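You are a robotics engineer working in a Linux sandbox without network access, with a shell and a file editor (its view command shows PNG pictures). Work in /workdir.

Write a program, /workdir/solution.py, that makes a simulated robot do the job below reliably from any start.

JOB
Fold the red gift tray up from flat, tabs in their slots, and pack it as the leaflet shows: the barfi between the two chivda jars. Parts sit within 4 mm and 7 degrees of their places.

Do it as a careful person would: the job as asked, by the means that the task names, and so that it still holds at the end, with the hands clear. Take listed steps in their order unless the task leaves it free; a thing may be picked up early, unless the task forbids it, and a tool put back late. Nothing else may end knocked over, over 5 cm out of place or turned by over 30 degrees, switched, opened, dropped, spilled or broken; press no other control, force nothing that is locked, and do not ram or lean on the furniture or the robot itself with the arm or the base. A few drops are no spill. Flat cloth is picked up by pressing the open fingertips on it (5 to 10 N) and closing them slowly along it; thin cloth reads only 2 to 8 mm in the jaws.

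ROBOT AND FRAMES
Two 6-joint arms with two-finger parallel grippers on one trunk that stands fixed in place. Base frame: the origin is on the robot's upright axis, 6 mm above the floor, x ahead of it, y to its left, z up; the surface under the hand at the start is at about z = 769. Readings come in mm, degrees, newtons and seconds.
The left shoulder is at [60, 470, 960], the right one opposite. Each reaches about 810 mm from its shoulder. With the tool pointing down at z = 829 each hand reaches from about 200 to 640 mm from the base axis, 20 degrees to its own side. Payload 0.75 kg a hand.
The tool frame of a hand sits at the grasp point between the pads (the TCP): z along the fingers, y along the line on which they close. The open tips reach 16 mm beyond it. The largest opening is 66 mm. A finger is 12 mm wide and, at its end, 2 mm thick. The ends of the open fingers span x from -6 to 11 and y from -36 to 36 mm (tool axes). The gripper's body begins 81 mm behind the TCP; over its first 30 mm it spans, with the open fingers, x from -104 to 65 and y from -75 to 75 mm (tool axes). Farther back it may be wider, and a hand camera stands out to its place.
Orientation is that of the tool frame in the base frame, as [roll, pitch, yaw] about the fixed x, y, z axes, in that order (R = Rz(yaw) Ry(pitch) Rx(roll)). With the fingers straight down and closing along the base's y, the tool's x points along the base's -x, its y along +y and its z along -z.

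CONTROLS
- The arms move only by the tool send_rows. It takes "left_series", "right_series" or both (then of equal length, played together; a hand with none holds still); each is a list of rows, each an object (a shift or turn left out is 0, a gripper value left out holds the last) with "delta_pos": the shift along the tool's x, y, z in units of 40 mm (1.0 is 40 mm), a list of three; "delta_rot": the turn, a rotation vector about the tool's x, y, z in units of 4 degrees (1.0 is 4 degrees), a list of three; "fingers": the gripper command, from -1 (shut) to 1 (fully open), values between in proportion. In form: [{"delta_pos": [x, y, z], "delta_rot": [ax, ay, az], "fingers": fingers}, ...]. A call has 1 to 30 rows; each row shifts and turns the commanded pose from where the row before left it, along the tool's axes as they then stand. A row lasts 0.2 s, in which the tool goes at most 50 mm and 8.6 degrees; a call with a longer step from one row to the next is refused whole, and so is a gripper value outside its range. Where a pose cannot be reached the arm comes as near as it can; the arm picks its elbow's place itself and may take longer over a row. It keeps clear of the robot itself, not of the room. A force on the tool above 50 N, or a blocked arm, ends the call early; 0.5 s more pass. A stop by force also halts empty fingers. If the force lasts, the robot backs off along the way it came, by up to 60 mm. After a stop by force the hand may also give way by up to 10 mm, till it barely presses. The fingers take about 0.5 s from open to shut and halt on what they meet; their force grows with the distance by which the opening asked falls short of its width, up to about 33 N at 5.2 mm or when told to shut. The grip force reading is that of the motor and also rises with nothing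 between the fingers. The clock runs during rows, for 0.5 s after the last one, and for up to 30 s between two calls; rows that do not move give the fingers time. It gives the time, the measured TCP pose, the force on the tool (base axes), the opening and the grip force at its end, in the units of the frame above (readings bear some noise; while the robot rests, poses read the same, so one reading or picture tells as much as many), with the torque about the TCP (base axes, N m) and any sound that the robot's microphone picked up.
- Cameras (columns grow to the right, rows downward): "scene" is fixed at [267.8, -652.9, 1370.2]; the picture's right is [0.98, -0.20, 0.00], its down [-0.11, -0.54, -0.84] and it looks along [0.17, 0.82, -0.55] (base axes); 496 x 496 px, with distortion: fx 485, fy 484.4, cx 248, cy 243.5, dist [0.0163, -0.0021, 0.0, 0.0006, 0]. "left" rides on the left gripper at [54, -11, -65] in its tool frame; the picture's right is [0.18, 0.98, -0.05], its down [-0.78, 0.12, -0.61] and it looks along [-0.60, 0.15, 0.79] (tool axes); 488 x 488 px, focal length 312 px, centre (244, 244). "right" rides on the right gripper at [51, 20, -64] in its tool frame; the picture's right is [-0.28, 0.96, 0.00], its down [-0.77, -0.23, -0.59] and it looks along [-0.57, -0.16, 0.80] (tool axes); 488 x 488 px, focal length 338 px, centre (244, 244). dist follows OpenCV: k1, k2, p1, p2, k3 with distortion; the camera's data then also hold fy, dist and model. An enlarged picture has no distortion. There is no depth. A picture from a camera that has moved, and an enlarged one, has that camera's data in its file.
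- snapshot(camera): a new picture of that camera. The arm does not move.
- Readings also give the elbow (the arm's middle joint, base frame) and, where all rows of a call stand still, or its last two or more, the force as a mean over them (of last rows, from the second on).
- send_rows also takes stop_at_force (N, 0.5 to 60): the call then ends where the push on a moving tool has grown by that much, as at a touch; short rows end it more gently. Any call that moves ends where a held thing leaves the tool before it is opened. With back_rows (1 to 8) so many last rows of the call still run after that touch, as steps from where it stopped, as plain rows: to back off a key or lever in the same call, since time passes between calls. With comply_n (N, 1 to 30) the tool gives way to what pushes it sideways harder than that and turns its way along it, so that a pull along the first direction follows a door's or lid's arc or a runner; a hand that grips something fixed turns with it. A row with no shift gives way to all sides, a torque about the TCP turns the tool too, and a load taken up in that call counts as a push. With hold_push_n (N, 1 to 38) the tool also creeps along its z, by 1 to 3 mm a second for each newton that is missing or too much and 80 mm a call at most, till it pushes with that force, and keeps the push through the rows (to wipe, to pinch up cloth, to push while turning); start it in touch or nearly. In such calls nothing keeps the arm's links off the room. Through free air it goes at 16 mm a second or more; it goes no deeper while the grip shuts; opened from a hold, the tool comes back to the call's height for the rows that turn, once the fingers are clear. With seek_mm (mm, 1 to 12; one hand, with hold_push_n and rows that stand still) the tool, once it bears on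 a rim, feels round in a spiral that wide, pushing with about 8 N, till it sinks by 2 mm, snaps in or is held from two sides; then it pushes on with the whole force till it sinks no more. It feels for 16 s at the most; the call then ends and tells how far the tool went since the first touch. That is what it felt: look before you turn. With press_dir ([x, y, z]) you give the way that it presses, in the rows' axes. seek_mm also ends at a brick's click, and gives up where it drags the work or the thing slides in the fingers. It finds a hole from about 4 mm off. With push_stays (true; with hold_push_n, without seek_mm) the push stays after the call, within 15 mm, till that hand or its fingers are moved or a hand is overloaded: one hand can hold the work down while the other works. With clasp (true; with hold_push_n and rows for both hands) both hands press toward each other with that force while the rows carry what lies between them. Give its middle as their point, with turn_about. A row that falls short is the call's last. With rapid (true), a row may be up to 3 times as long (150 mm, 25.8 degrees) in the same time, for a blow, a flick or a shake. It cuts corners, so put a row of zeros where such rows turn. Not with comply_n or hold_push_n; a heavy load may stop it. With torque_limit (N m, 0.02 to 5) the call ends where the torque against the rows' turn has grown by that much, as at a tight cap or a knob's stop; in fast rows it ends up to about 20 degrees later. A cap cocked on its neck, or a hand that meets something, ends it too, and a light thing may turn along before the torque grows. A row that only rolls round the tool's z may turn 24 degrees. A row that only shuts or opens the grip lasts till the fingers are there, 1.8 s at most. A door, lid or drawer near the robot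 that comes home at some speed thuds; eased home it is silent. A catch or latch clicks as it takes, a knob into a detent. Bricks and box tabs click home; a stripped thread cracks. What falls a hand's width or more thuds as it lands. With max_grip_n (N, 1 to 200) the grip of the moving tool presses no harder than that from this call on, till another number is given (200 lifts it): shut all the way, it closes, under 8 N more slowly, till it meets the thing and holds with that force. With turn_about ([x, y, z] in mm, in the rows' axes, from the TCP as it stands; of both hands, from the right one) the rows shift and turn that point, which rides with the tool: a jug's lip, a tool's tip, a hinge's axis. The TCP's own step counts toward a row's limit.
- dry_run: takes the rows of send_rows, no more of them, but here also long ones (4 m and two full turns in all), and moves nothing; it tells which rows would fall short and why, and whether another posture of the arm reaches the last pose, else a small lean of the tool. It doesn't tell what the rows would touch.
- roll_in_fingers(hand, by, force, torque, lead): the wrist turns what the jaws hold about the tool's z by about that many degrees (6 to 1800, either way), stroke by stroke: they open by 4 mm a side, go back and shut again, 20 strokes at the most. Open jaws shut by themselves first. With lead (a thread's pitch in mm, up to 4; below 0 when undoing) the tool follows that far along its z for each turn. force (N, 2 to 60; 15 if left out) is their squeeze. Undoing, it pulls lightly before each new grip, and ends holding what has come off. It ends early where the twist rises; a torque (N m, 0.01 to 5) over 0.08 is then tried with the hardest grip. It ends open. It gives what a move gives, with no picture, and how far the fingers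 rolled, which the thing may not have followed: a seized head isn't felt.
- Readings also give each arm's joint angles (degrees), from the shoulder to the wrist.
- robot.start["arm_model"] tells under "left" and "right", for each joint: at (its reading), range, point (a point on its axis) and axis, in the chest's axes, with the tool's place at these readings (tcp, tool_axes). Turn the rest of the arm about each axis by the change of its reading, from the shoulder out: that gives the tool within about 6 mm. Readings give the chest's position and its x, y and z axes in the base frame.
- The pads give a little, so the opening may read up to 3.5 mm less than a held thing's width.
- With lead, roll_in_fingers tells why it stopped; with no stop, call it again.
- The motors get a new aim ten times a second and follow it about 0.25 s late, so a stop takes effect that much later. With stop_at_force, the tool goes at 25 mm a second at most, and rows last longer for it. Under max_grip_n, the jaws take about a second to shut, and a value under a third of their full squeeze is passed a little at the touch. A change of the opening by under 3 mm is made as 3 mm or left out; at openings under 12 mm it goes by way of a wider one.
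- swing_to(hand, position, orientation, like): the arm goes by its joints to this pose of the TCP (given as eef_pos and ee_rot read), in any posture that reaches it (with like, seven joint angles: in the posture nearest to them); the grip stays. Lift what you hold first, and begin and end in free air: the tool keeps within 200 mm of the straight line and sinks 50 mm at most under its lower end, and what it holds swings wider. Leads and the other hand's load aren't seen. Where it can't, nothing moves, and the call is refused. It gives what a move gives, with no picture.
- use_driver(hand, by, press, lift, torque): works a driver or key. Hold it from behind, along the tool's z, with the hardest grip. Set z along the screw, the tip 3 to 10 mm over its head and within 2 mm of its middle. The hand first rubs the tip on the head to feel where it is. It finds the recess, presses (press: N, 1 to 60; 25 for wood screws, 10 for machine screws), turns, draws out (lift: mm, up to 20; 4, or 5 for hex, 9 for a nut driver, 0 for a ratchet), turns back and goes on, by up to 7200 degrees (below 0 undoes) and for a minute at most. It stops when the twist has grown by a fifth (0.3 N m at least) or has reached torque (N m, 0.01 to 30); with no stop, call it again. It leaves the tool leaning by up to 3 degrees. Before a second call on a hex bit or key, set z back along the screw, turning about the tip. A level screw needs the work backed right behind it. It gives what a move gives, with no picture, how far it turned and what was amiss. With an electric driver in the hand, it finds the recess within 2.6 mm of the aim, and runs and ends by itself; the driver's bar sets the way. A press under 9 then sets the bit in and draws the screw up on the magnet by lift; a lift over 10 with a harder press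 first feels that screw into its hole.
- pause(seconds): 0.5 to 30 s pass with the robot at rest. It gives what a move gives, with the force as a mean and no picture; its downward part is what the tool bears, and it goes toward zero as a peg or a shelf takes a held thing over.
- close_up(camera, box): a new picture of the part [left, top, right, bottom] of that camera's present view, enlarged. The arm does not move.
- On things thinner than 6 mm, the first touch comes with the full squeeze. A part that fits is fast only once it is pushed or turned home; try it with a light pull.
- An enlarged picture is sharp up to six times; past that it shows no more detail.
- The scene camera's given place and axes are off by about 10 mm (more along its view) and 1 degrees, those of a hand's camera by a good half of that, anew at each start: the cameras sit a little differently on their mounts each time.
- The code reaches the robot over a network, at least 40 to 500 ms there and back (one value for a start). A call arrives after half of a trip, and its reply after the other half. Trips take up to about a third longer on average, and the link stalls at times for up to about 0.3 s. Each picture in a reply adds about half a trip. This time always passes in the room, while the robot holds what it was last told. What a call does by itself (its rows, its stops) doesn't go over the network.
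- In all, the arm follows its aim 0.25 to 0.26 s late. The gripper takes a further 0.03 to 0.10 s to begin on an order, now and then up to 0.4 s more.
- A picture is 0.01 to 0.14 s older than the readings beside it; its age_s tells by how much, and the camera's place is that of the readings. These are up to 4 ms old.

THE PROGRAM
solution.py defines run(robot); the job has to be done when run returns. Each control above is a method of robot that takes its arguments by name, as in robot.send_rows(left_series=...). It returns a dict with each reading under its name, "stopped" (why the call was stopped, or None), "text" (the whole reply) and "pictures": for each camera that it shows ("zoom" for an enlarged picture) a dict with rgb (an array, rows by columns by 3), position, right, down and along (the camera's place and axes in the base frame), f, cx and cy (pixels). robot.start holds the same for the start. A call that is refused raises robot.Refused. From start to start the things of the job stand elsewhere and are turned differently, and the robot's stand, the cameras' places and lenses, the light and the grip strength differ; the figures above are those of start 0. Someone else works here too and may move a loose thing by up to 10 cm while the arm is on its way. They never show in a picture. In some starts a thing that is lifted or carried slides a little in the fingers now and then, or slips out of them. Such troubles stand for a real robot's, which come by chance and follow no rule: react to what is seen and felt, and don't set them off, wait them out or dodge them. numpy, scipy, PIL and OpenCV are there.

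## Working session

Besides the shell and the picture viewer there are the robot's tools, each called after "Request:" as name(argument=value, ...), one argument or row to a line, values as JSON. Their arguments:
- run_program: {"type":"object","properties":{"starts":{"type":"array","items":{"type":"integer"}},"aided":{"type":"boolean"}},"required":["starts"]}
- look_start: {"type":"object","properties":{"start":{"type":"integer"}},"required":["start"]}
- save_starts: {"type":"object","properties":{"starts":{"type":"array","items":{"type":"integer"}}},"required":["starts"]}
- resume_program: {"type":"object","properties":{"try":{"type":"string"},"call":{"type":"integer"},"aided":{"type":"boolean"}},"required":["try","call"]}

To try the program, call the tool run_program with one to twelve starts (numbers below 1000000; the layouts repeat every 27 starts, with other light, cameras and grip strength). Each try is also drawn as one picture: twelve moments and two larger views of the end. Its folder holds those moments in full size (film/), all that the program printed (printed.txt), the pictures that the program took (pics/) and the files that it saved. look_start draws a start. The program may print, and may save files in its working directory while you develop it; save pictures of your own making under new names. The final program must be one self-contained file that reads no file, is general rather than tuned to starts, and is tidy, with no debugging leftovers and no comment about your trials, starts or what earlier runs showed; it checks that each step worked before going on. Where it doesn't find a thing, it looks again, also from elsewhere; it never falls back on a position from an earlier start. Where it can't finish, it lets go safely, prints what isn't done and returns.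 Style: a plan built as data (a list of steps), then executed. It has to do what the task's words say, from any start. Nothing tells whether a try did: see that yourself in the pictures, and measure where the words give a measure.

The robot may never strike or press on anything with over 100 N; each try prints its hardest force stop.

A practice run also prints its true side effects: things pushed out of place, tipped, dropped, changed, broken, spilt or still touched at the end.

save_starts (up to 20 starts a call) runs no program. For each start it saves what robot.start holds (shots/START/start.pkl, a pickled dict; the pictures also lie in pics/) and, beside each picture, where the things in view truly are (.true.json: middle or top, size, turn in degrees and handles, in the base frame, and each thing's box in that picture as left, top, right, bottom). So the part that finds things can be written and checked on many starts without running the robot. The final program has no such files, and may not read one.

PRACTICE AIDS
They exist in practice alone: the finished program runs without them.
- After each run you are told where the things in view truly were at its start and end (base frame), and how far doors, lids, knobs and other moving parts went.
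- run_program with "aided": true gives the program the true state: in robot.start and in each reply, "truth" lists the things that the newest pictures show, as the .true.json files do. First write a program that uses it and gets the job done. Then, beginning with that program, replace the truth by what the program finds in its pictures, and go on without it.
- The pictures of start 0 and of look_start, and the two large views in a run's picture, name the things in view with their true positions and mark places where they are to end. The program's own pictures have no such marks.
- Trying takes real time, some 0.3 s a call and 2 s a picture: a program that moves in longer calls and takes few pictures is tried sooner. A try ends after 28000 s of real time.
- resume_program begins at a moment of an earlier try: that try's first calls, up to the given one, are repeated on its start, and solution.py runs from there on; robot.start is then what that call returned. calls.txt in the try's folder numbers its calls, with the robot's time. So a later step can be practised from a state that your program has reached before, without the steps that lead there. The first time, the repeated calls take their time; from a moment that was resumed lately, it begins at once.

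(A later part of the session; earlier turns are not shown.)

```bash
cd /workdir && cat src/e_cell.py src/h_move.py
```

```text
# ---------------------------------------------------------------- the workplace

# How far off Arm.errors may be, and then the blank's place and turn. All places are reckoned from the left arm's foot.
DOUBT = {"left": np.array([0.01, 0.2, 0.2, 3, 3, 3, 6, 6, 6, 0.5, 0.5, 0.5, 0.01, 0.01, 0.01, 30, 30, 30, 2]),
         "right": np.array([1.5, 0.2, 0.2, 3, 3, 3, 6, 6, 6, 0.5, 0.5, 0.5, 15, 15, 1.5, 0.01, 0.01, 0.01, 0.01])}
# Views of the blank for calibration: where along it, and the tool's lean, roll and lean aside.
CALIBRATION = {
    "left": [(60, 0, 0, 0), (60, 15, 80, 0), (90, 25, 160, 0), (-110, 45, 160, 10), (-20, 15, -160, -20), (20, 20, -80, 20),
             (130, -25, -60, -15), (-90, 0, 0, 0)],
    "right": [(-130, 10, 0, 0), (-150, 35, 60, -20), (-150, 60, 150, 0), (-150, 35, -60, 20), (-170, 0, 10, 0)]}
# Places of the table that are looked at: round the blank in its own axes, and farther off in those of the base.
TABLE_VIEWS = {"left": [(0, 130), (280, 70), (450, -30)], "right": [(-230, 80)]}
LOOKOUTS = {"left": [], "right": [(470, -130), (600, -300), (470, -470)]}


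class Cell:
    """What is known of the workplace: the arms, the tray, and how the cameras truly sit."""

    def __init__(self, robot):
        self.link = Link(robot)
        self.left, self.right = (Arm(self.link, hand) for hand in SIDE)
        self.scene_picture = robot.start["pictures"]["scene"]
        self.scene_fix = np.eye(4)
        self.tray = self.map = self.blank_in_scene = None
        self.calibrated = self.held_down = False
        self.items, self.failed_grasps, self.placings = [], [], []

    @property
    def table(self):
        return self.tray.place[2, 3]

    def balls(self):
        return [np.concatenate(part) for part in zip(*(arm.balls(arm.now(), arm.opening()) for arm in (self.left, self.right)))]

    def scene_view(self, around=None):
        """A new picture of the scene camera, enlarged around these points if any are given."""
        if around is None:
            picture = self.link.call("snapshot", camera="scene")["pictures"]["scene"]
        else:
            pixels = self.old_scene_view().project(around)
            size = self.scene_picture["rgb"].shape[0] - 1
            half = min(size / 2, max(40, np.ptp(pixels, axis=0).max() / 2 + 15))
            middle = np.clip((pixels.min(0) + pixels.max(0)) / 2, half, size - half)
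            picture = self.link.call("close_up", camera="scene", box=np.r_[middle - half, middle + half].round().tolist())["pictures"]["zoom"]
        return View(picture, self.scene_fix @ camera_pose(picture), self.balls())

    def old_scene_view(self):
        return View(self.scene_picture, self.scene_fix @ camera_pose(self.scene_picture), self.balls())

    def hand_view(self, arm):
        picture = self.link.call("snapshot", camera=arm.hand)["pictures"][arm.hand]
        read = camera_pose(picture) @ inv(arm.given_mount)
        view = View(picture, arm.true(read, arm.joints(), arm.errors) @ arm.mount(), self.balls())
        view.read, view.joints = read, arm.joints()
        return view

    def park(self, arm):
        """Put an arm where it hides least of the table from the scene camera."""
        if arm.parked is arm.aim:
            return
        eye, side = np.array(self.scene_picture["position"]), SIDE[arm.hand]
        sights = np.array([unit((x, y, 770) - eye) for x in range(220, 740, 40) for y in range(-380, 620, 40)])

        def hidden(T):
            centres, radii = arm.balls(T, OPEN)
            off = np.linalg.norm(np.cross(sights[:, None], centres - eye), axis=2) - radii
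            return np.count_nonzero(off.min(1) < 20) + np.linalg.norm(T[:3, 3] - (250, 350 * side, 1020)) / 50

        spots = [np.array([x, y * side, 1020.0]) for x in (120, 200, 280) for y in (170, 280, 400, 520, 620)]
        poses = [pose(arm.leaning(p, 0), p) for p in spots]
        arm.park(min((T for T in poses if arm.reaches(T)), key=hidden))

    def park_both(self):
        for arm in (self.right, self.left):
            self.park(arm)

    def make_way(self, arm):
        """Park the other arm."""
        self.park(self.right if arm is self.left else self.left)


def viewpoint(arm, R, target, distance):
    """The tool pose with axes R from which the hand camera has the target between the fingertips."""
    return pose(R, target - R @ (arm.mount()[:3, 3] + distance * arm.sight()))


def overlook(arm, target, distance, axes=(), above=0.0):
    """Bring a hand's camera over a point, with one of these tool axes or else as steeply as it can; tell if it got there."""
    if arm.opening() < OPEN - 8:
        arm.grip(OPEN)
    axes = [*axes, *(arm.leaning(target, lean) for lean in (*range(-20, 70, 5), -35, -50))]
    return arm.swing_to_first(T for R in axes for T in [viewpoint(arm, R, target, distance)] if arm.lowest(T) > above)


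def find_blank(cell):
    cell.park_both()
    cell.scene_fix, cell.map = np.eye(4), TableMap()
    whole = cell.scene_view()
    guess = guess_blank(whole)
    seen, _, _, explained = sight_blank(cell.scene_view(Tray(guess).corners()), guess, 20, 2)
    if explained < 0.75:
        raise Trouble("the flat tray was not made out")
    cell.map.add(whole, seen)
    cell.blank_in_scene = seen
    cell.tray = Tray(level(*seen[:3, 3], heading(seen[:3, 0])))


def calibrate(cell, arm):
    """Find the offsets of an arm's joints and camera from views of the blank. The left arm also fixes where that lies."""
    sightings, first, x = [], cell.tray.place, np.zeros(19)
    doubt = DOUBT[arm.hand]

    def misfit(x, view, seen, pivot, weights):
        camera = arm.true(view.read, view.joints, x) @ arm.given_mount @ small(x[6:12])
        D = inv(seen @ pivot) @ view.camera @ inv(camera) @ first @ level(*x[15:]) @ pivot
        return weights @ np.r_[D[:3, 3], np.degrees(log_rot(D[:3, :3]))]

    def fitted(sightings):
        return least_squares(lambda x: np.concatenate([x / doubt] + [misfit(x, *s) for s in sightings]), x, x_scale=doubt)

    for along, lean, roll, aside in CALIBRATION[arm.hand]:
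        target = cell.tray.at(along, 0)
        poses = (viewpoint(arm, arm.leaning(target, lean + more, roll, aside), target, 290) for more in (*range(0, 45, 5), -15, -30))
        if not arm.swing_to_first(T for T in poses if arm.lowest(T) > cell.table + 85):
            continue
        view = cell.hand_view(arm)
        seen, pivot, weights, explained = sight_blank(view, cell.tray.place, 20, 4)
        if explained > 0.7:
            sightings.append((view, seen, pivot, weights))
            if fitted(sightings).cost > 15 + 3 * len(sightings):
                sightings = min((sightings[:i] + sightings[i + 1:] for i in range(len(sightings))), key=lambda rest: fitted(rest).cost)
            x = fitted(sightings).x
            arm.errors, cell.tray = x[:15], Tray(first @ level(*x[15:]))
    print(arm.hand, F1(arm.errors), '%.1f' % fitted(sightings).cost, len(sightings))  # DEV
    if len(sightings) < len(CALIBRATION[arm.hand]) - 3:
        raise Trouble("the views of the flat tray do not agree")
    cell.scene_fix = cell.tray.place @ inv(cell.blank_in_scene)
    for view, seen, *_ in sightings:
        cell.map.add(view, seen, wide=False)


def map_table(cell, arm):
    for spot in TABLE_VIEWS[arm.hand]:
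        if overlook(arm, cell.tray.at(*spot), 400):
            cell.map.add(cell.hand_view(arm), cell.tray.place)
    for spot in LOOKOUTS[arm.hand]:
        if overlook(arm, np.array([*spot, cell.table]), 420, above=cell.table + TableMap.TALL):
            cell.map.add(cell.hand_view(arm), cell.tray.place)
    cell.park(arm)


def get_ready(cell):
    find_blank(cell)
    for arm in (cell.left, cell.right):
        calibrate(cell, arm)
        map_table(cell, arm)
    cell.map.finish(cell.tray.place)
    cell.calibrated = True
    tell(cell, 'cal')  # DEV


def look(cell, view, *others, **doubts):
    """Bring the tray up to date from a view. It is expected as it is known, or else as one of the others.

    It takes a close match for an end to count as newly closed."""
    matches = []
    for guess in (cell.tray, *others):
        tray, explained, missed = sight_tray(view, guess, **doubts)
        least, most = (0.85, 0.06) if guess.closed(1) > cell.tray.closed(1) else (0.6, 0.15)
        cell.explained.append((explained, missed))  # DEV
        if explained > least and missed < most:
            matches.append((explained - 2 * missed - np.abs(tray.angles - guess.angles).sum() / 1000, tray))
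    if not matches:
        raise Trouble("the tray is not as expected")
    cell.tray = max(matches, key=lambda match: match[0])[1]


def view_along(cell, along, distance, slant):
    """A view of the left hand from over the tray's long axis, which shows no wall edge on; slant tips it toward the far end."""
    arm = cell.left
    sight = facing(arm.sight(), arm.mount()[:3, 1])
    axes = [cell.tray.place[:3, :3] @ turn(Y, slant + more) @ facing(-Z, turn(Z, yaw) @ X) @ sight.T
            for more in (0, 8, -8, 16, -16) for yaw in (180, 0, 165, 195, 15, -15)]
    if not overlook(arm, cell.tray.at(along, 0, 20), distance, axes):
        raise Trouble("the tray is out of the left hand's sight")
    return cell.hand_view(arm)


def survey(cell, *others, **doubts):
    look(cell, view_along(cell, 30, 340, 8), *others, **doubts)


def glance(cell, view):
    """See that the tray has stayed. Gives it as this view has it, if that is clear."""
    tray, explained, missed = sight_tray(view, cell.tray, shift=3, bend=0)
    print('   glance %.2f %.2f' % (explained, missed), F1(gap(cell.tray.place, tray.place)))  # DEV
    if max(gap(cell.tray.place, tray.place)) > 12 or missed > 0.15:
        raise Trouble("the tray has been moved")
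    return tray if explained > 0.7 else cell.tray


def approach(cell, hover):
    """Bring the left hand over the tray, and see from there where that is."""
    cell.left.swing(hover)
    cell.tray = glance(cell, cell.hand_view(cell.left))


# ---------------------------------------------------------------- moving the tray

# Limits on an arm's stretch and on the room round the tray. The first leave room to drift; the last are for a crowded table.
MARGINS = ((0.94, 14), (0.96, 8), (0.972, 2), (0.972, -10))
FOLLOWS = 0.92  # the share of their way that the tray goes with fingertips pressed on it


def suits_wall(cell, tray, stretch, side):
    stages = (tray, tray.bent({WALLS[side]: 45}))
    return all(pinch_spot(cell, tray, *wall_pinch(stage, side)[1:], stretch) for stage in stages)


def suits_end(cell, tray, stretch):
    for_hand = apply(tray.place, [(300, 60, 0), (300, -60, 0), (380, 60, 0), (380, -60, 0), (150, -135, 0), (70, -125, 0)])
    return (tray.place[1, 0] > 0.5 and cell.map.room(for_hand, True).min() > (0.98 - stretch) * 300 - 5
            and holding_pose(cell.right, tray, stretch) is not None and roll_way(cell, tray, stretch)
            and all(ear_flip(cell, tray, side, stretch) for side in WALLS)
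            and pinch_spot(cell, tray, INNER_CREASE, 40, stretch))


def route(cell, handle, suits, turns):
    """The places through which the tray can slide, held at a point of it, to the nearest one that suits."""
    tray, pivot = cell.tray, cell.tray.at(*handle)
    shifts = np.stack(np.meshgrid(np.arange(-300, 301, 15.0), np.arange(-450, 451, 15.0), 0, indexing="ij"), -1)
    rotations = np.array([turn(Z, a) for a in turns])

    def room(points, overhang):
        hull = cv2.convexHull(np.float32(points[:, :2]))[:, 0]
        rim = np.vstack([np.linspace(a, b, int(np.linalg.norm(b - a) / 50) + 1, False) for a, b in zip(hull, np.roll(hull, 1, 0))])
        return np.min([cell.map.room(pivot + shifts + rotations @ ((*p, pivot[2]) - pivot), overhang) for p in rim], axis=0)

    def place(index):
        return pose(None, shifts[index[0], index[1], 0]) @ about(pivot, Z, turns[index[2]]) @ tray.place

    held = [[cell.left.reaches(pose(cell.left.leaning(p, 0), p), stretch=0.96) for p in row] for row in pivot + shifts[:, :, 0]]
    spare = np.minimum(room(tray.corners(), True), room(apply(tray.place, FLOOR[0]), False) + 25)
    toll = (np.maximum(0, 25 - spare) / 3) ** 2 + 200 * ~np.array(held)[..., None]
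    steps = np.linalg.norm((np.indices((3, 3, 3)).T - 1) * (15, 15, 20), axis=-1).T
    cost, start = np.full(toll.shape, 1e6), tuple(np.array(toll.shape) // 2)
    cost[start] = 0
    for _ in range(90):
        cost = np.minimum(cost, grey_erosion(cost, structure=-steps, mode="nearest") + toll)
    for stretch, least in MARGINS:
        options = np.argwhere((spare > least) & np.array(held)[..., None] & (cost < 4000))
        for index in options[np.argsort(cost[tuple(options.T)])]:
            if suits(cell, Tray(place(index), tray.angles), stretch):
                path, padded = [index], np.pad(cost, 1, constant_values=1e6)
                while tuple(path[-1]) != start:
                    i, j, k = path[-1]
                    around = padded[i:i + 3, j:j + 3, k:k + 3] + np.where(steps, steps, 1e6)
                    path.append(path[-1] - 1 + np.unravel_index(np.argmin(around), around.shape))
                return [place(index) for index in path[::-1]]
    raise Trouble("there is no place for the tray within reach")


def drag(cell, suits):
    """Press two fingertips on the floor of the tray and draw it to a place that suits."""
    arm = cell.left
    handle = min(((x, y, CARD) for x in (-40, 0, 40) for y in (-20, 0, 20)),
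                 key=lambda p: np.linalg.norm(cell.tray.at(*p) - arm.chain.shoulder) - 10 * min(60, cell.map.room(cell.tray.at(*p))))
    places = route(cell, handle, suits, [0])
    point = cell.tray.at(*handle)
    hovers = [raised(at_tip(arm.leaning(point, lean), point), HOVER) for lean in range(0, 45, 5)]
    hover = next((T for T in hovers if arm.reaches(T)), hovers[-1])
    approach(cell, hover)
    path = [at_tip(hover[:3, :3], point + (apply(place, handle) - point) / FOLLOWS) for place in places]
    arm.go((raised(path[0], 12), 60))
    press = 14
    arm.go((path[0], 60), (path[0], 60, -press * Z), step=6)
    for S, T in zip(path, path[1:]):
        arm.go((T, 60, 4 * unit(T[:3, 3] - S[:3, 3]) - press * Z), step=10)
        press = np.clip(press + 0.6 * (18 - arm.reading("force")[2]), 2, 24)
    before, moved = cell.tray, FOLLOWS * (arm.now() - path[0])[:3, 3] * (1, 1, 0)
    arm.go(raised(arm.now(), 8))
    arm.rise(HOVER)
    cell.tray = Tray(pose(None, moved) @ before.place, before.angles)
    survey(cell, *[Tray(blend(before.place, cell.tray.place, t), before.angles) for t in np.arange(0, 1, 0.125)], shift=20)


def slide(cell, suits):
    """Take a standing wall between the fingers, and slide and turn the tray toward a place that suits."""
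    arm, before = cell.left, cell.tray
    middle = apply(inv(before.place), before.corners())[:, 0].mean()
    side = min(WALLS, key=lambda side: np.linalg.norm(before.at(middle, side * HALF_WIDTH) - arm.chain.shoulder))
    places = route(cell, (middle, side * HALF_WIDTH, 55), suits, np.arange(-240, 241, 10))

    def held(place, flip):
        return place @ at_tip(facing(-Z, flip * Y), (middle, side * HALF_WIDTH, 38))

    def reached(flip):
        return next((n for n in range(len(places), 0, -1) if arm.reaches(*[held(place, flip) for place in places[:n]])), 0)

    flip = max((1, -1), key=reached)
    places = places[:reached(flip)]
    if len(places) < 2:
        raise Trouble("the tray's wall is out of reach")
    above = held(before.place @ pose(None, 8 * side * Y), flip)
    approach(cell, arm.drawn_in(raised(above, 90)))
    arm.go((raised(above, 38), OPEN), grip=20)
    arm.trim()
    arm.go((above, OPEN), (held(before.place, flip), 30), (held(before.place, flip), 0), step=10, wait=4)
    arm.go(*[raised(held(place, flip), 3) for place in places], step=16, wait=1, grip=200)
    cell.tray = Tray(places[-1], before.angles)
    arm.go(held(places[-1], flip), (held(places[-1], flip), 40), wait=2)
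    arm.rise(90)
    survey(cell, shift=15)
```

```bash
cd /workdir && cat src/i_item.py src/j_pack.py
```

```text
# ---------------------------------------------------------------- the sweets

BOARD = 10.5  # thickness of the board on which they wait
RING = np.array([(*ray(a), 0) for a in range(0, 360, 10)])


class Item:
    """A thing to be packed; place is the pose of the middle of its base, and turns are those that leave it the same."""

    def __init__(self, place):
        self.place = place

    def like(self, place):
        """Its place, turned as nearly as can be like another."""
        return min((self.place @ level(0, 0, 0, yaw) for yaw in self.turns), key=lambda turned: gap(turned, place)[1])


class Barfi(Item):
    name, width, height, squeeze = "barfi", 45.0, 32.0, 6
    hull = np.array([(x, y, z) for x in (-45, 45) for y in (-22.5, 22.5) for z in (0, 32)])
    turns = (0, 180)
    holds = [((x, 0, 16), tilt) for x in (0, -7, 7) for tilt in (0, -10, 10, -20, 20)]  # held nearer an end, it would swing down

    def distance(self, points):
        p = apply(inv(self.place), points)
        return np.maximum((np.abs(p[..., :2]) - self.hull[-1, :2]).max(-1), p[..., 2] - self.height)


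class Jar(Item):
    name, width, height, squeeze = "jar", 52.0, 51.0, 12
    hull = np.vstack([26 * RING, 26 * RING + 51 * Z])
    turns = range(0, 360, 15)
    holds = [((0, 0, 31), 0)]

    def distance(self, points):
        p = points - self.place[:3, 3]
        return np.maximum(np.linalg.norm(p[..., :2], axis=-1) - self.width / 2, p[..., 2] - self.height)


def sight_jars(view, floors):
    """The jars that stand in a view. They are told by their round edges, since a lid may glare white."""
    smooth = cv2.GaussianBlur(np.float32(view.rgb), (0, 0), 1.0)
    dy, dx = np.gradient(np.log(smooth + 25), axis=(0, 1))
    edges = ((dx + 1j * dy) ** 2).sum(2) / ((dx ** 2 + dy ** 2).sum(2) + 0.04 ** 2)
    yellow, free = np.float32(tint(view.rgb, "yellow")[1]), np.float32(view.free)

    def score(spots):
        near = (view.camera[:3, 3] - spots) @ RING.T > Jar.width / 2
        total = seen = whole = 0
        for radius, z, weight in ((25.7, 49.7, 1.0 * ~near), (24.7, 50.7, 0.4 * near), (26, 39, 0.4 * near), (24.8, 1, 0.4 * near)):
            pixels = view.project(spots[:, None] + radius * RING + z * Z)
            along = (np.roll(pixels, 1, 1) - np.roll(pixels, -1, 1)) @ (1, 1j) + 1e-9
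            shown = weight * sample(free, pixels)
            total = total - (shown * (sample(edges, pixels) * along.conj() / along).real).sum(1)
            seen, whole = seen + shown.sum(1), whole + weight.sum(1)
        return total / np.maximum(seen, 0.6 * whole)

    def share(picture, spot, *rings):
        return sample(picture, view.project(spot + np.vstack([radius * RING + z * Z for radius, z in rings]))).mean()

    lit = (yellow > 0) | (smooth[..., 0] > min(235, 1.15 * np.median(smooth[..., 0]))) & (smooth[..., 1] > 0.75 * smooth[..., 0])
    lids = 3 * np.argwhere((lit & (np.abs(edges) < 0.3))[::3, ::3])[:, ::-1]
    rough, jars = score(view.on_plane(lids, floors.middle + Jar.height) - Jar.height * Z), []
    fine = np.array([(x, y, -Jar.height) for x in np.arange(-4, 4.1, 0.4) for y in np.arange(-4, 4.1, 0.4)])
    while len(jars) < 2 and rough.max(initial=0) > 0.35:
        lid = lids[None, np.argmax(rough)]
        spots = np.vstack([view.on_plane(lid, z + Jar.height) + fine for z in floors.heights])
        scores = score(spots) - floors.surprise(spots)
        spot = spots[np.argmax(scores)]
        side_hidden = unit(view.camera[:3, 3] - spot)[2] > 0.93
        needed = 0.55 if share(yellow, spot, (24, 45), (22, 25)) > 0.1 else 0.75 if side_hidden else 1
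        found = scores.max() > needed and share(free * (~lit | (np.abs(edges) > 0.75)), spot, (5, 51), (12, 51), (18, 51)) < 0.2
        DEBUG.append((scores.max(), found))  # DEV
        if found:
            jars.append(Jar(pose(None, spot)))
        rough[np.linalg.norm(lids - lid, axis=1) < (35 if found else 10) * view.scale(spot)] = 0
    return jars


DEBUG = []  # DEV


def sight_barfi(view, floors):
    """The barfi, as a list, if it lies in a view. It is told by the white frame on its purple top."""
    corners = np.array([(41.2, 18.8, 32), (-41.2, 18.8, 32), (-41.2, -18.8, 32), (41.2, -18.8, 32)])
    frame = np.vstack([np.linspace(a, b, n, False) for a, b, n in zip(corners, np.roll(corners, -1, 0), (16, 10, 16, 10))])
    green, free = np.float32(view.rgb[..., 1]), np.float32(view.free)
    green = cv2.GaussianBlur(np.log((green + 25) / (310 - green)), (0, 0), 0.5)
    glare = np.float32(cv2.erode(view.rgb, np.ones((5, 5))).min(2) > 215)
    shifts = np.array([(x, y, -Barfi.height) for x in range(-48, 49, 2) for y in range(-48, 49, 2) if math.hypot(x, y) < 49])

    def score(spots, yaw):
        pixels = view.project(spots[..., None, :] + frame @ turn(Z, yaw).T)
        shown = sample(free, pixels)
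        return (shown * np.tanh(4 * sample(lines + 0.1 * glare, pixels))).sum(-1) / np.maximum(shown.sum(-1), 0.7 * len(frame))

    for patch in view.patches("purple")[:3]:
        flat = view.on_plane(np.argwhere(patch)[:, ::-1], floors.middle + Barfi.height)
        spots = np.average(flat, axis=0, weights=apply(inv(view.camera), flat)[:, 2] ** 3) + shifts
        mm = view.scale(spots.mean(0) + Barfi.height * Z)
        if patch.sum() < 500 * mm ** 2:
            continue
        box = np.ones([2 * int(1.5 * mm) + 3] * 2)
        thin = cv2.morphologyEx(green, cv2.MORPH_TOPHAT, box) * cv2.dilate(np.uint8(view.strength + glare > 0.02) | patch, box)
        lines = cv2.GaussianBlur(thin, (0, 0), 1.3 * mm)
        rough = np.array([score(spots, yaw) for yaw in range(0, 180, 4)])
        step, i = np.unravel_index(np.argmax(rough), rough.shape)
        top = view.project(spots[None, i] + Barfi.height * Z)
        lines = cv2.GaussianBlur(thin, (0, 0), 0.8 * mm + 0.2)
        starts = [np.r_[view.on_plane(top, z + Barfi.height)[0, :2], z, 4 * step] for z in floors.heights]
        x, cost = min((descend(lambda x: floors.surprise(x[:3]) - score(x[:3], x[3]), x, (1, 1, 0, 1.5)) for x in starts), key=lambda f: f[1])
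        DEBUG.append((-cost, 2))  # DEV
        if cost < -0.55:
            return [Barfi(level(*x))]
    return []


class Floors:
    """The heights at which a thing may stand: on the table, in the tray or on the board."""

    def __init__(self, cell):
        self.cell, self.heights, self.middle = cell, cell.table + np.array([0, CARD, BOARD]), cell.table + BOARD / 2

    def surprise(self, spots):
        """How much better a thing has to fit if it does not stand at the height that is expected there."""
        inside = self.cell.tray.holds(spots)
        expected = self.heights[np.where(inside, 1, np.where(self.cell.map.room(spots) > 0, 0, 2))]
        return (np.abs(spots[..., 2] - expected) > 1) * np.where(inside, 0.5, 0.06)


def notice(cell, view):
    """Bring what is known of the sweets up to date with a view."""
    floors = Floors(cell)
    seen = sight_barfi(view, floors) + sight_jars(view, floors)

    def outdated(item):
        in_sight = sample(np.float32(view.free), view.project(apply(item.place, item.hull))).mean() > 0.9
        hidden = cell.tray.holds(item.place[:3, 3]) and unit(view.camera[:3, 3] - item.place[:3, 3])[2] < 0.8
        return in_sight and not hidden or any(type(new) is type(item) is Barfi or gap(new.place, item.place)[0] < 35 for new in seen)

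    cell.items = seen + [item for item in cell.items if not outdated(item)]
    for item in seen:
        cell.map.take_as_low(item.place[:3, 3])
    return seen


# ---------------------------------------------------------------- packing

HOMES = [Barfi(level(0, 0, CARD, 90)), Jar(level(61.1, 0, CARD, 0)), Jar(level(-61.1, 0, CARD, 0))]  # in the tray's axes
LEEWAY = 3.3  # of the 4 mm allowed; the rest is for the error of measurement
# The edges of the two fingers when shut, in the tool's axes.
FINGERS = np.array([(3 + x * (6 + 0.22 * d), y * (1 + out * d), 16 - d) for d in range(0, 75, 9) for x in (-1, 0, 1) for y in (-1, 1) for out in (0.08, 0.42)])


def clearance(cell, arm, T, item):
    """How far the hand, open round an item, stays from the other items, the tray and the table."""
    fingers = FINGERS + np.sign(FINGERS[:, 1:2]) * (item.width / 2 + 7) * Y
    body = np.vstack([HAND, (*arm.mount()[:3, 3], 15)])
    points, radii = apply(T, np.vstack([body[:, :3], fingers])), np.r_[body[:, 3], np.zeros(len(fingers))]
    things = [cell.tray] + [other for other in cell.items if other is not item]
    return min((points[:len(body), 2] - body[:, 3]).min() - cell.table - BOARD, *((thing.distance(points) - radii).min() for thing in things))


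def grasps(item, most_lean):
    """Poses of the tool in an item's axes, each with how awkward it is, the easiest first."""
    options = [(abs(lean) + 0.3 * max(0, -lean) + 2.5 * abs(tilt) + 2 * abs(point[0]),
                at_tip(turn(Z, yaw) @ turn(X, tilt) @ turn(Y, lean) @ facing(-Z, Y), point))
               for point, tilt in item.holds for yaw in item.turns for lean in range(-most_lean, most_lean + 1, 5) if abs(tilt) <= most_lean / 2]
    return sorted(options, key=lambda option: option[0])


def before_grasp(T, back, aside=0.0):
    return T @ pose(None, (aside + max(0, back - 45) / 3, 0, -back))


def carry_path(cell, item, start, goal):
    """The places through which an item goes to a goal: low over the table if nothing is in its way."""
    things = [cell.tray] + [other for other in cell.items if other is not item]
    for height in (BOARD + 16, HEIGHT + 16):
        path = [raised(P, cell.table + height - P[2, 3]) for t in np.linspace(0, 1, 9) for P in [blend(start, goal, t)]]
        room = [min(thing.distance(apply(P, item.hull)).min() for thing in things) for P in path]
        if min(room) > min(25, room[0] - 1, room[-1] - 1):
            break
    return [start, *path, goal]


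def plan_carry(cell, arm, item, goals, options):
    """The best of these grasps with which an arm can take an item to one of the goals, and that goal; None if there is none."""
    def risk(poses):
        return 1.5 * max(cell.map.intrusion(*arm.balls(T, OPEN)) for T in poses)

    best, plan = np.inf, None
    way_in = unit((arm.chain.shoulder - item.place[:3, 3]) * (1, 1, 0)) + Z / 3
    for cost, grasp in options:
        T = item.place @ grasp
        cost += 15 * sum(max(gap(T, failed)) < 25 for failed in cell.failed_grasps)
        if cost >= best or not arm.reaches(before_grasp(T, 90), T, stretch=0.975):
            continue
        room = clearance(cell, arm, T, item)
        cost += risk([T] + [pose(None, d * way_in) @ before_grasp(T, 90) for d in (0, 100, 200)])
        for rank, goal in enumerate(goals * int(room > 7.5 and cost < best)):
            swung = turn(Z, heading(goal[:3, 3] - arm.chain.shoulder) - heading(T[:3, 3] - arm.chain.shoulder)) @ item.place[:3, :3]
            for place in sorted((goal @ level(0, 0, 0, yaw) for yaw in item.turns), key=lambda P: -np.trace(P[:3, :3].T @ swung))[:12]:
                total = cost + rank + gap(item.place, place)[1] / 30 + abs(arm.solve(T)[5]) / 60
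                if total < best and arm.reaches(place @ grasp, stretch=0.975):
                    least = min(room, clearance(cell, arm, place @ grasp, item))
                    total += 3 * max(0, 14 - least)
                    path = [P @ grasp for P in carry_path(cell, item, item.place, place)] if least > 7.5 and total < best else None
                    if path and arm.reaches(*path, stretch=0.975) and (total := total + risk(path[2:8:2]) / 2) < best:
                        best, plan = total, (grasp, place)
    return plan


def close_in(cell, arm, item, grasp):
    """Bring a hand near an item in two stages, with a look after each. Gives the item as seen; None if it is not there."""
    if arm.opening() < OPEN - 4:
        arm.grip(OPEN)
    aside = np.clip(apply(inv(grasp), item.hull)[:, 0].max() - 38, 0, 20)  # keeps all of the item in the picture
    for move, back, allowed in ((arm.swing, 90, 14), (arm.go, 45, 5)):
        move(before_grasp(item.place @ grasp, back, aside))
        seen = [new for new in notice(cell, cell.hand_view(arm)) if type(new) is type(item) and max(gap(new.like(item.place), item.place)) < allowed]
        if not seen:
            print('   lost', item.name)  # DEV
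            cell.items = [other for other in cell.items if other is not item]
            cell.failed_grasps.append(item.place @ grasp)
            arm.go(before_grasp(item.place @ grasp, 90))
            return None
        seen[0].place, item = seen[0].like(item.place), seen[0]
    return item


def pick_up(cell, arm, item, grasp):
    """Shut the fingers on an item, and give the grasp that they truly have."""
    T = item.place @ grasp
    arm.go(before_grasp(T, 45), (before_grasp(T, 30), item.width + 14), step=8, grip=item.squeeze)
    arm.trim()
    cell.items.remove(item)
    if arm.lower(T):
        arm.grip(0, wait=7)
        if abs(arm.opening() - item.width) < 7:
            return grasp @ pose(None, (inv(T) @ arm.now())[:3, 3] * (1, 0, 1))
    cell.failed_grasps.append(T)
    raise Trouble(f"the fingers did not get round the {item.name}")


def set_down(cell, arm, item, grasp, goal):
    """Take the item in a hand to a goal and let it go there; tell whether the goal was free."""
    path = [P @ grasp for P in carry_path(cell, item, arm.aim @ inv(grasp), goal)]
    arm.go(path[1], step=12)
    arm.bias = np.zeros(3)
    arm.go(*path[2:-1], step=30, swivel=8)
    if not arm.lower(raised(path[-1], 12)):
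        return False
    if cell.tray.holds(goal[:3, 3]):
        arm.settle(raised(path[-1], 4))
    arm.go(raised(path[-1], -1.5), step=4)
    if arm.opening() < item.width - 9:
        raise Trouble(f"the {item.name} has slipped out")
    cell.items.append(type(item)(goal))
    arm.grip(item.width + 14, wait=3)
    arm.go(before_grasp(arm.aim, 45), step=12)
    arm.rise(50)
    return True


def carry(cell, arm, item, grasp, goal):
    """Take an item to a goal. If it turns out to have been moved, only its new place is noted."""
    cell.make_way(arm)
    item = close_in(cell, arm, item, grasp)
    if item:
        grasp = pick_up(cell, arm, item, grasp)
        if not set_down(cell, arm, item, grasp, goal):
            set_down(cell, arm, item, grasp, item.place)
            raise Trouble(f"something is in the {item.name}'s way")


def free_spots(cell, tray, items):
    """Places on the bare table from which the left hand can take a thing straight up, the nearest to the right arm first."""
    spots = np.array([(x, y, cell.table) for x in range(270, 560, 15) for y in range(-120, 400, 15)])
    spots = spots[(cell.map.room(spots) > 55) & ~tray.holds(spots) & np.all([thing.distance(spots) > 68 for thing in (tray, *items)], axis=0)]
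    spots = [p for p in spots if cell.left.stretch(at_tip(facing(-Z, Y), p + 120 * Z)) < 0.955]
    return sorted(spots, key=lambda p: np.linalg.norm(p - cell.right.chain.shoulder))


def suits_packing(cell, tray, stretch):
    def poses(flip):
        return [raised(tray.place @ home.place @ at_tip(facing(-Z, flip * Y), 30 * Z), up) for up in (0, 90)]

    for home in HOMES:
        if not easier_flip(cell.left, poses, stretch - 0.02):
            return False
    near = [p for p in free_spots(cell, tray, ()) if np.linalg.norm((p - cell.right.chain.shoulder)[:2]) < 720 * stretch]
    return len(near) > 3


def set_aside(cell, arm, item):
    """Put an item on a free spot of the table, and tell whether that could be tried."""
    spots = free_spots(cell, cell.tray, cell.items)[:16:3]
    goals = [level(*p, heading(p - arm.chain.shoulder) + yaw) for p in spots for yaw in ((0,) if type(item) is Jar else (0, 45, -45))]
    plan = plan_carry(cell, arm, item, goals, grasps(item, 55))
    if plan:
        carry(cell, arm, item, *plan)
    return bool(plan)


def put_home(cell, item, home):
    plan = plan_carry(cell, cell.left, item, [cell.tray.place @ home.place], grasps(item, 15))
    if plan:
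        carry(cell, cell.left, item, *plan)
        cell.placings.append(home)
        inspect(cell)
    return bool(plan)


def inspect(cell):
    """See the finished tray and what is in it in one picture: from straight above, and from aside if something is missing."""
    expected = sum(cell.tray.holds(item.place[:3, 3]) for item in cell.items)
    cell.make_way(cell.left)
    for slant in (0, 15, -15):
        view = view_along(cell, 0, 310, slant)
        look(cell, view)
        cell.tray = centred(view, cell.tray)
        if sum(cell.tray.holds(item.place[:3, 3]) for item in notice(cell, view)) >= expected:
            return
    raise Trouble("not all that was put into the tray is seen in it")


def search(cell, found):
    """Look for the sweets, from one place after another, until found() holds."""
    cell.park_both()
    for x, y in ((470, -190), (400, 100), (450, 380)):
        if not found():
            notice(cell, cell.scene_view([(x + dx, y + dy, cell.table + 30) for dx in (-200, 200) for dy in (-170, 170)]))
    for x, y in ((430, -170), (560, -170), (400, 30), (430, -330), (400, 200), (400, 380)):
        arm = cell.right if y < 100 else cell.left
        if not found():
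            cell.make_way(arm)
            if overlook(arm, np.array([x, y, cell.table + 40]), 340):
                notice(cell, cell.hand_view(arm))
    if not found():
        raise Trouble("not all of the sweets were found")


def offset(cell, item, home):
    """By how many millimetres and degrees an item is off a place in the tray."""
    place = cell.tray.place @ home.place
    distance, angle = gap(item.like(place), place)
    return distance, angle * (type(item) is Barfi)


def is_home(cell, home, within=LEEWAY):
    return any(type(item) is type(home) and np.all(np.less(offset(cell, item, home), (within, 1.7 * within))) for item in cell.items)


def is_well_placed(cell, home):
    """An item is to begin with some of its leeway to spare, though less is asked of it with each try."""
    return is_home(cell, home, min(LEEWAY, 1.8 + 0.25 * cell.placings.count(home)))


def pack(cell, home):
    """Make one move toward having an item at this place in the tray."""
    def candidates():
        return [item for item in cell.items if type(item) is type(home)
                and not any(other is not home and type(other) is type(item) and offset(cell, item, other)[0] < 30 for other in HOMES)]

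    if not candidates():
        return search(cell, candidates)
    item = min(candidates(), key=lambda item: offset(cell, item, home)[0] + 1000 * ~cell.tray.holds(item.place[:3, 3]))
    if put_home(cell, item, home):
        return
    in_the_way = sorted((other for other in cell.items if gap(other.place, item.place)[0] < 130), key=lambda other: gap(other.place, item.place)[0])
    if not any(set_aside(cell, arm, other) for other in in_the_way for arm in (cell.right, cell.left)):
        raise Trouble(f"the {item.name} is out of reach")
```

```bash
cd /workdir && cat src/k_plan.py src/dev.py exp/e8.py; cat lib.py ed.py
```

```text
# ---------------------------------------------------------------- the plan

# A step is done again and again, as often as it has tries, until its check holds. What it needs is seen to first.
Step = namedtuple("Step", "name done do tries needs", defaults=(1, ()))


def within_reach(suits, move):
    def serves(cell, tray, stretch):
        return supported(cell, apply(tray.place, 0.72 * FLOOR[0]), stretch) and suits(cell, tray, stretch)

    return Step("bring the tray within reach", lambda cell: cell.held_down or serves(cell, cell.tray, 0.975), partial(move, suits=serves))


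def wall_step(name, side, angle):
    return Step(name, lambda cell: cell.tray.angles[WALLS[side]] > angle,
                lambda cell: pinch_up(cell, WALLS[side], *wall_pinch(cell.tray, side)), 12,
                [within_reach(partial(suits_wall, side=side), drag)])


def ear_step(side):
    return Step("fold an ear in", lambda cell: cell.tray.angles[EARS[1, side]] > 65, partial(fold_ear, side=side))


def end_step(name):
    crease = Step("crease the inner wall", lambda cell: cell.tray.angles[ENDS[1][1:]].sum() > 11 or cell.held_down,
                  lambda cell: pinch_up(cell, ENDS[1][2], 61, INNER_CREASE, 40))
    hold = Step("hold the tray down", lambda cell: cell.held_down, hold_down)
    stand = Step("stand the end flap up", flap_stands, stand_flap)
    return Step(name, lambda cell: cell.tray.closed(1), roll_end, 24, [within_reach(suits_end, slide), crease, hold, ear_step(1), ear_step(-1), stand])


def face_other_end(cell):
    cell.tray = cell.tray.reversed()


def packing_steps():
    steps, kept = [], []
    for name, home in zip(("put the barfi in the middle", "put a jar on one side", "put a jar on the other side"), HOMES):
        steps.append(Step(name, partial(is_well_placed, home=home), partial(pack, home=home), 16, list(kept)))
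        kept.append(steps[-1]._replace(done=partial(is_home, home=home)))
    return steps + [Step("have all three in their places", lambda cell: all(step.done(cell) for step in kept), inspect, 10, kept)]


PLAN = [
    Step("find the flat tray and calibrate on it", lambda cell: cell.calibrated, get_ready, 4),
    wall_step("raise one long wall half way", -1, 52),
    wall_step("raise the other long wall", 1, 76),
    wall_step("raise the first long wall fully", -1, 76),
    end_step("close one end, tabs in their slots"),
    Step("turn to the other end", lambda cell: cell.tray.closed(-1), face_other_end),
    end_step("close the other end, tabs in their slots"),
    within_reach(suits_packing, slide)._replace(tries=4),
    *packing_steps(),
]


def let_go(cell, arm):
    """Open a hand, after it has set down what it carries, and draw it up clear of the work."""
    if arm.reading("finger_force") > 2 and arm.opening() > 25:
        arm.lower(raised(arm.aim, min(0, cell.table + 15 - arm.tip()[2])))
    if arm.tip()[2] < cell.table + HOVER - 15:
        arm.go((arm.now(), min(OPEN, arm.opening() + 22)), wait=3, grip=200)
        arm.rise(cell.table + HOVER - arm.tip()[2])


def withdraw(cell):
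    for arm in (cell.left, cell.right):
        with contextlib.suppress(Trouble):
            if cell.calibrated:
                let_go(cell, arm)
    cell.held_down = False
    for arm in (cell.right, cell.left, cell.right):
        with contextlib.suppress(Trouble):
            cell.park(arm)


def find_tray(cell):
    """Find the tray anew, wherever it has got to and however its flaps have sprung."""
    view, known = cell.scene_view(), cell.tray
    take_red(view, known)
    seen, expected = (view.on_plane(2 * np.argwhere(mask).mean(0)[None, ::-1], cell.table + 20)[0]
                      for mask in (view.coarse, view.drawn(known.solids(view.camera[:3, 3]))))
    guesses = [Tray(pose(None, seen - expected) @ known.place @ level(0, 0, 0, yaw), known.angles) for yaw in (0, -30, 30, -60, 60)]
    view = cell.scene_view(np.vstack([guess.corners() for guess in guesses]))
    cell.tray = min((sight_tray(view, guess, shift=20, bend=0) for guess in guesses), key=lambda s: s[2])[0]
    if all(map(cell.tray.closed, ENDS)):
        return inspect(cell)
    changes = [{EARS[1, side]: 80} for side in WALLS] + [CAUGHT, RAISED, SPRUNG, CLOSED]
    survey(cell, *[cell.tray.bent(change) for change in changes if min(known.angles[:2]) > 60], shift=15, bend=20)


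def carry_out(cell, step):
    """Work on a step, and tell whether it is done."""
    lost = False
    for _ in range(step.tries):
        try:
            if lost and cell.calibrated:
                find_tray(cell)
            lost = False
            if step.done(cell):
                return True
            doing = next((need for need in step.needs if not need.done(cell)), step)
            print('>', doing.name)  # DEV
            doing.do(cell)
        except Trouble as trouble:
            print(f"Trouble while trying to {step.name}: {trouble}.")
            where()  # DEV
            withdraw(cell)
            lost = True
    return not lost and step.done(cell)


def execute(cell, plan):
    left = list(plan)
    try:
        while left and carry_out(cell, left[0]):
            left.pop(0)
    finally:
        withdraw(cell)
        print("Not done: " + "; ".join(step.name for step in left) + "." if left else "The tray is folded and packed.")


def run(robot):
    execute(Cell(robot), PLAN)


# ---- development harness
import pickle
np.set_printoptions(suppress=True,linewidth=200,precision=2)
LOG=[]; TRUTH={}; CELL=[]
def _note(r):
    if 'truth' in r and any(t['name']=='chivda jar' for t in r['truth']): TRUTH['jars']={'all':[t for t in r['truth'] if t['name']=='chivda jar']}
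    for t in r.get('truth',[]): TRUTH[t['name'].replace('gift tray ','')]=t
_call=Link.call
def _logged(s,control,**kw):
    r=_call(s,control,**kw); _note(r); s.n=getattr(s,'n',0)+1
    if r.get('stopped'): print('  STOPPED',r['stopped'])
    if r.get('heard'): print('  HEARD',r['heard'])
    if control in('snapshot','close_up'):
        p=list(r['pictures'].values())[0]
        LOG.append(dict(n=s.n,cam=kw['camera'],pic={k:v for k,v in p.items() if k!='rgb'},last={k:v for k,v in s.last.items() if k not in('pictures','text','truth')},truth=dict(TRUTH),state=state(CELL[0]) if CELL else None))
    return r
Link.call=_logged
def state(c):
    d={k:v for k,v in c.__dict__.items() if k not in('link','left','right','scene_picture','tray','map','last_view','placings')}
    d['items']=[(i.name,i.place) for i in c.items]
    d['tray']=c.tray and (c.tray.place,c.tray.angles)
    for a in (c.left,c.right): d[a.hand]={k:v for k,v in a.__dict__.items() if k not in('link','chain')}; d[a.hand]['chain']=dict(a.chain.__dict__)
    return pickle.dumps(d)
def finish():
    pickle.dump(LOG,open('log.pkl','wb')); pickle.dump(CELL[0].scene_picture,open('scene.pkl','wb')); pickle.dump({k:v for k,v in CELL[0].map.__dict__.items() if k!='grid'},open('map.pkl','wb')); print(' '*2500)

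NAMES=['front wall','back wall','left front ear','left back ear','right front ear','right back ear']+[a+b for a in('left ','right ') for b in('outer wall','wall top','inner wall')]
def true_tray(truth,like):
    t=truth['gift tray']; T=Tray(level(*t['centre'][:2],t['centre'][2]-1.5,t['yaw']+180),[truth.get(n,{}).get('now',0) for n in NAMES])
    return T if T.place[:3,0]@like.place[:3,0]>0 else T.reversed()
def I(a): return ' '.join('%d'%round(x) for x in a)
def F1(a): return ' '.join('%.1f'%x for x in a)
def tell(c,tag=''):
    s='#%d t%.0f %s at %s | %s | ex %s'%(c.link.n,c.link.last['time_s'],tag,I([*c.tray.place[:2,3],heading(c.tray.place[:3,0])]),I(c.tray.angles),I(100*np.ravel(getattr(c,'explained',0))))
    if 'gift tray' in TRUTH:
        T=true_tray(TRUTH,c.tray)
        if not hasattr(c,'W'): c.W=c.tray.place@inv(T.place)
        D=inv(c.W@T.place)@c.tray.place; s+=' || err %s | %s'%(F1([*D[:3,3],heading(D[:3,0])]),I(T.angles))
    print(s)
def show(c,a,tag=''):
    W=inv(c.tray.place)
    print('   #%d'%c.link.n,a.hand[0],tag,'tips',F1(apply(W,a.tip(-1))),'/',F1(apply(W,a.tip(1))),'err',F1(W[:3,:3]@(a.now()-a.aim)[:3,3]),'F',I(W[:3,:3]@a.reading('force')),'w',a.opening(),a.reading('finger_force'))
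_look=look
def look(c,a,*o,**k):
    c.explained=[]
    try: _look(c,a,*o,**k)
    finally: tell(c,'look')
_go=Arm.go; VERB=[1]; WATCH=['settle','set_down','let_go']
def _shown(a,*p,**k):
    try: return _go(a,*p,**k)
    finally:
        import sys
        f=sys._getframe(1)
        if VERB[0] or f.f_code.co_name in WATCH: show(CELL[0],a,f.f_code.co_name)
Arm.go=_shown
RESUME=None
def begin(robot):
    if not RESUME:
        c=Cell(robot); CELL.append(c); return c
    import base64,zlib
    st,last,truth,n,sp,m=pickle.loads(zlib.decompress(base64.b85decode(RESUME))); TRUTH.update(truth)
    d=pickle.loads(st); c=Cell.__new__(Cell); c.link=Link(robot); c.link.last=last; c.link.n=n
    for h in SIDE:
        a=Arm.__new__(Arm); a.parked=None; a.may_slide=False; a.__dict__.update(d.pop(h)); ch=Chain.__new__(Chain); ch.__dict__.update(a.chain); a.chain=ch; a.link=c.link; c.link.arms.append(a); a.may_slide=False; setattr(c,h,a)
    c.calibrated=True; c.failed_grasps=[]; c.placings=[]; c.__dict__.update(d); c.tray=Tray(*c.tray); c.items=[(Jar if k=='jar' else Barfi)(p) for k,p in d.get('items',[])]; c.scene_picture=sp; c.map=TableMap(); c.map.edges,c.map.looks,c.map.top=[np.pad(a,[((n-k)//2,)*2 for n,k in zip(c.map.top.shape,a.shape)]) for a in (m['edges'],m['looks'],m.get('top',np.uint8(m['looks']>0)))]; c.map.finish(m['blank']); CELL.append(c); return c
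def run(robot):
    c=begin(robot)
    try: trial(c)
    except Exception as e:
        import traceback; print("FAIL",repr(e),[(f.name,f.lineno) for f in traceback.extract_tb(e.__traceback__)][1:])
    finish()
def where():
    import sys,traceback; print('   at #%d'%CELL[0].link.n,[(f.name,f.lineno) for f in traceback.extract_tb(sys.exc_info()[2]) if f.name[0] not in '_<'][1:])
PEEK=[1]
def peek(c):
    if PEEK[0]: c.scene_view(apply(c.tray.place,[(200,80,0),(200,-80,130),(0,80,130),(0,-80,0)]))
    if PEEK[0] and TRUTH: T=true_tray(TRUTH,c.tray); print('   #%d peek'%c.link.n,I(T.angles),F1((inv(c.tray.place)@c.W@T.place)[:3,3]))

_notice=notice
def notice(c,v):
    DEBUG.clear(); seen=_notice(c,v); out=[]
    for it in seen:
        P=inv(c.tray.place)@it.place; ins=c.tray.holds(it.place[:3,3])
        s=it.name[0]+(' in '+F1(P[:2,3]) if ins else ' '+I([*it.place[:2,3],P[2,3]]))+(' y%.1f'%(heading((P if ins else it.place)[:3,0])%180) if it.name=='barfi' else '')
        tr=TRUTH.get('jars',{}).get('all',[]) if it.name=='jar' else [TRUTH[k] for k in('barfi pack',) if k in TRUTH]
        if tr and 'gift tray' in TRUTH:
            T=true_tray(TRUTH,c.tray); e=min((P[:2,3]-apply(inv(T.place),t['centre'])[:2] for t in tr),key=np.linalg.norm); s+=' (e %s)'%F1(e)
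        out.append(s)
    print('#%d t%.0f seen'%(c.link.n,c.link.last['time_s']),' | '.join(out),'||',' '.join('%d%s'%(100*d[0],'-jb'[int(d[1])]) for d in DEBUG))
    return seen
def brief(c,tag):
    import io
    a=c.left; W=inv(c.tray.place)
    if not TRUTH: return show(c,a,tag)
    c.scene_view(apply(c.tray.place,[(200,80,0),(200,-80,130),(0,80,130),(0,-80,0)]))
    T=true_tray(TRUTH,c.tray)
    print('#%d'%c.link.n,tag,'|',I(T.angles[6:9]),'(',I(T.angles[:4]),') | tips',F1(apply(W,a.tip(-1))),'/',F1(apply(W,a.tip(1))),'F',I(W[:3,:3]@a.reading('force')),'w',a.opening(),a.reading('finger_force'),'tray',I((inv(c.tray.place)@c.W@T.place)[:3,3]))
def trial(c):
    VERB[0]=0; PEEK[0]=0
    execute(c,PLAN)
import glob,pickle,time,os,sys
for f in sorted(glob.glob('/workdir/src/[a-z]_*.py')): exec(compile(open(f).read(),f,'exec'))
np.set_printoptions(suppress=True,linewidth=200,precision=2)
from summ import things
class Fake:
    def __init__(s,n): s.start=pickle.load(open(f'/workdir/shots/{n}/start.pkl','rb'))
def overlay(v,solids=(),k=1):
    im=cv2.resize(v.rgb[...,::-1].copy(),None,fx=k,fy=k,interpolation=cv2.INTER_CUBIC); fr=cv2.resize(v.free,None,fx=k,fy=k)
    im[fr==0]=im[fr==0]*0.7+(70,0,0)
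    if len(solids):
        for o in v.outlines(solids): cv2.polylines(im,[np.int32(((o+.5)*k-.5)*16)],True,(0,255,255),1,cv2.LINE_AA,4)
        for p,e in zip(v.border,v.misses(solids)): cv2.circle(im,tuple(np.int32((p+.5)*k)),1,(0,255,0) if abs(e)<2 else (255,0,255),-1)
    return im
def sheet(ims,cols,size=400,name='/workdir/pics/m1.png'):
    ims=[cv2.resize(i,(size,size*i.shape[0]//i.shape[1]),interpolation=cv2.INTER_AREA) for i in ims]; ims+=[ims[0]*0]*(-len(ims)%cols)
    cv2.imwrite(name,np.vstack([np.hstack(ims[i:i+cols]) for i in range(0,len(ims),cols)]))
class Obj: pass
def load(run,start=None):
    d=glob.glob(f'/workdir/runs/{run:03d}_start{"*" if start is None else start}')[0]
    log=pickle.load(open(d+'/log.pkl','rb')); fs=sorted((f for f in glob.glob(d+'/pics/*.png') if '/000_' not in f),key=lambda f:int(f.split('/')[-1].split('_')[0]))
    for l,f in zip(log,fs[-len(log):]): l['file']=f
    return log
def cell_of(l,st=None):
    d=pickle.loads((st or l)['state']); c=Cell.__new__(Cell); c.link=Obj(); c.link.last=l['last']
    for h in SIDE:
        a=Arm.__new__(Arm); a.__dict__.update(d.pop(h)); ch=Chain.__new__(Chain); ch.__dict__.update(a.chain); a.chain=ch; a.link=c.link; setattr(c,h,a)
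    c.__dict__.update(d); c.tray=c.tray and Tray(*c.tray); c.items=[(Jar if k=='jar' else Barfi)(p) for k,p in d.get('items',[])]
    f=os.path.dirname(l['file'])+'/../map.pkl'
    if os.path.exists(f): c.map=TableMap.__new__(TableMap); c.map.__dict__.update(pickle.load(open(f,'rb'))); c.map.HALF=np.array(c.map.looks.shape[::-1],float)
    return c
def view_of(l,c=None):
    c=c or cell_of(l); c.link.last=l['last']; p=dict(l['pic'],rgb=cv2.imread(l['file'])[...,::-1].copy())
    if l['cam']=='scene': return View(p,c.scene_fix@camera_pose(p),c.balls())
    c.link.call=lambda *a,**k:{'pictures':{l['cam']:p}}
    return c.hand_view(getattr(c,l['cam']))
NAMES=['front wall','back wall','left front ear','left back ear','right front ear','right back ear']+[a+b for a in('left ','right ') for b in('outer wall','wall top','inner wall')]
def true_tray(truth,like):
    t=truth['gift tray']; T=Tray(level(*t['centre'][:2],t['centre'][2]-1.5,t['yaw']+180),[truth.get(n,{}).get('now',0) for n in NAMES])
    return T if T.place[:3,0]@like.place[:3,0]>0 else T.reversed()
def I(a): return ' '.join('%d'%round(x) for x in a)
def F1(a): return ' '.join('%.1f'%x for x in a)
def entry(run,start,n): return next(l for l in load(run,start) if l['n']==n)
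def sub(f,a,b):
    f='/workdir/src/'+f+'.py'; s=open(f).read(); assert s.count(a)==1,(f,s.count(a),a); open(f,'w').write(s.replace(a,b))
def between(f,a,b,new):
    """replace from a up to (not including) b; b=None: to the end"""
    f='/workdir/src/'+f+'.py'; s=open(f).read(); i=s.index(a); j=s.index(b,i+1) if b else len(s); open(f,'w').write(s[:i]+new+s[j:])
```

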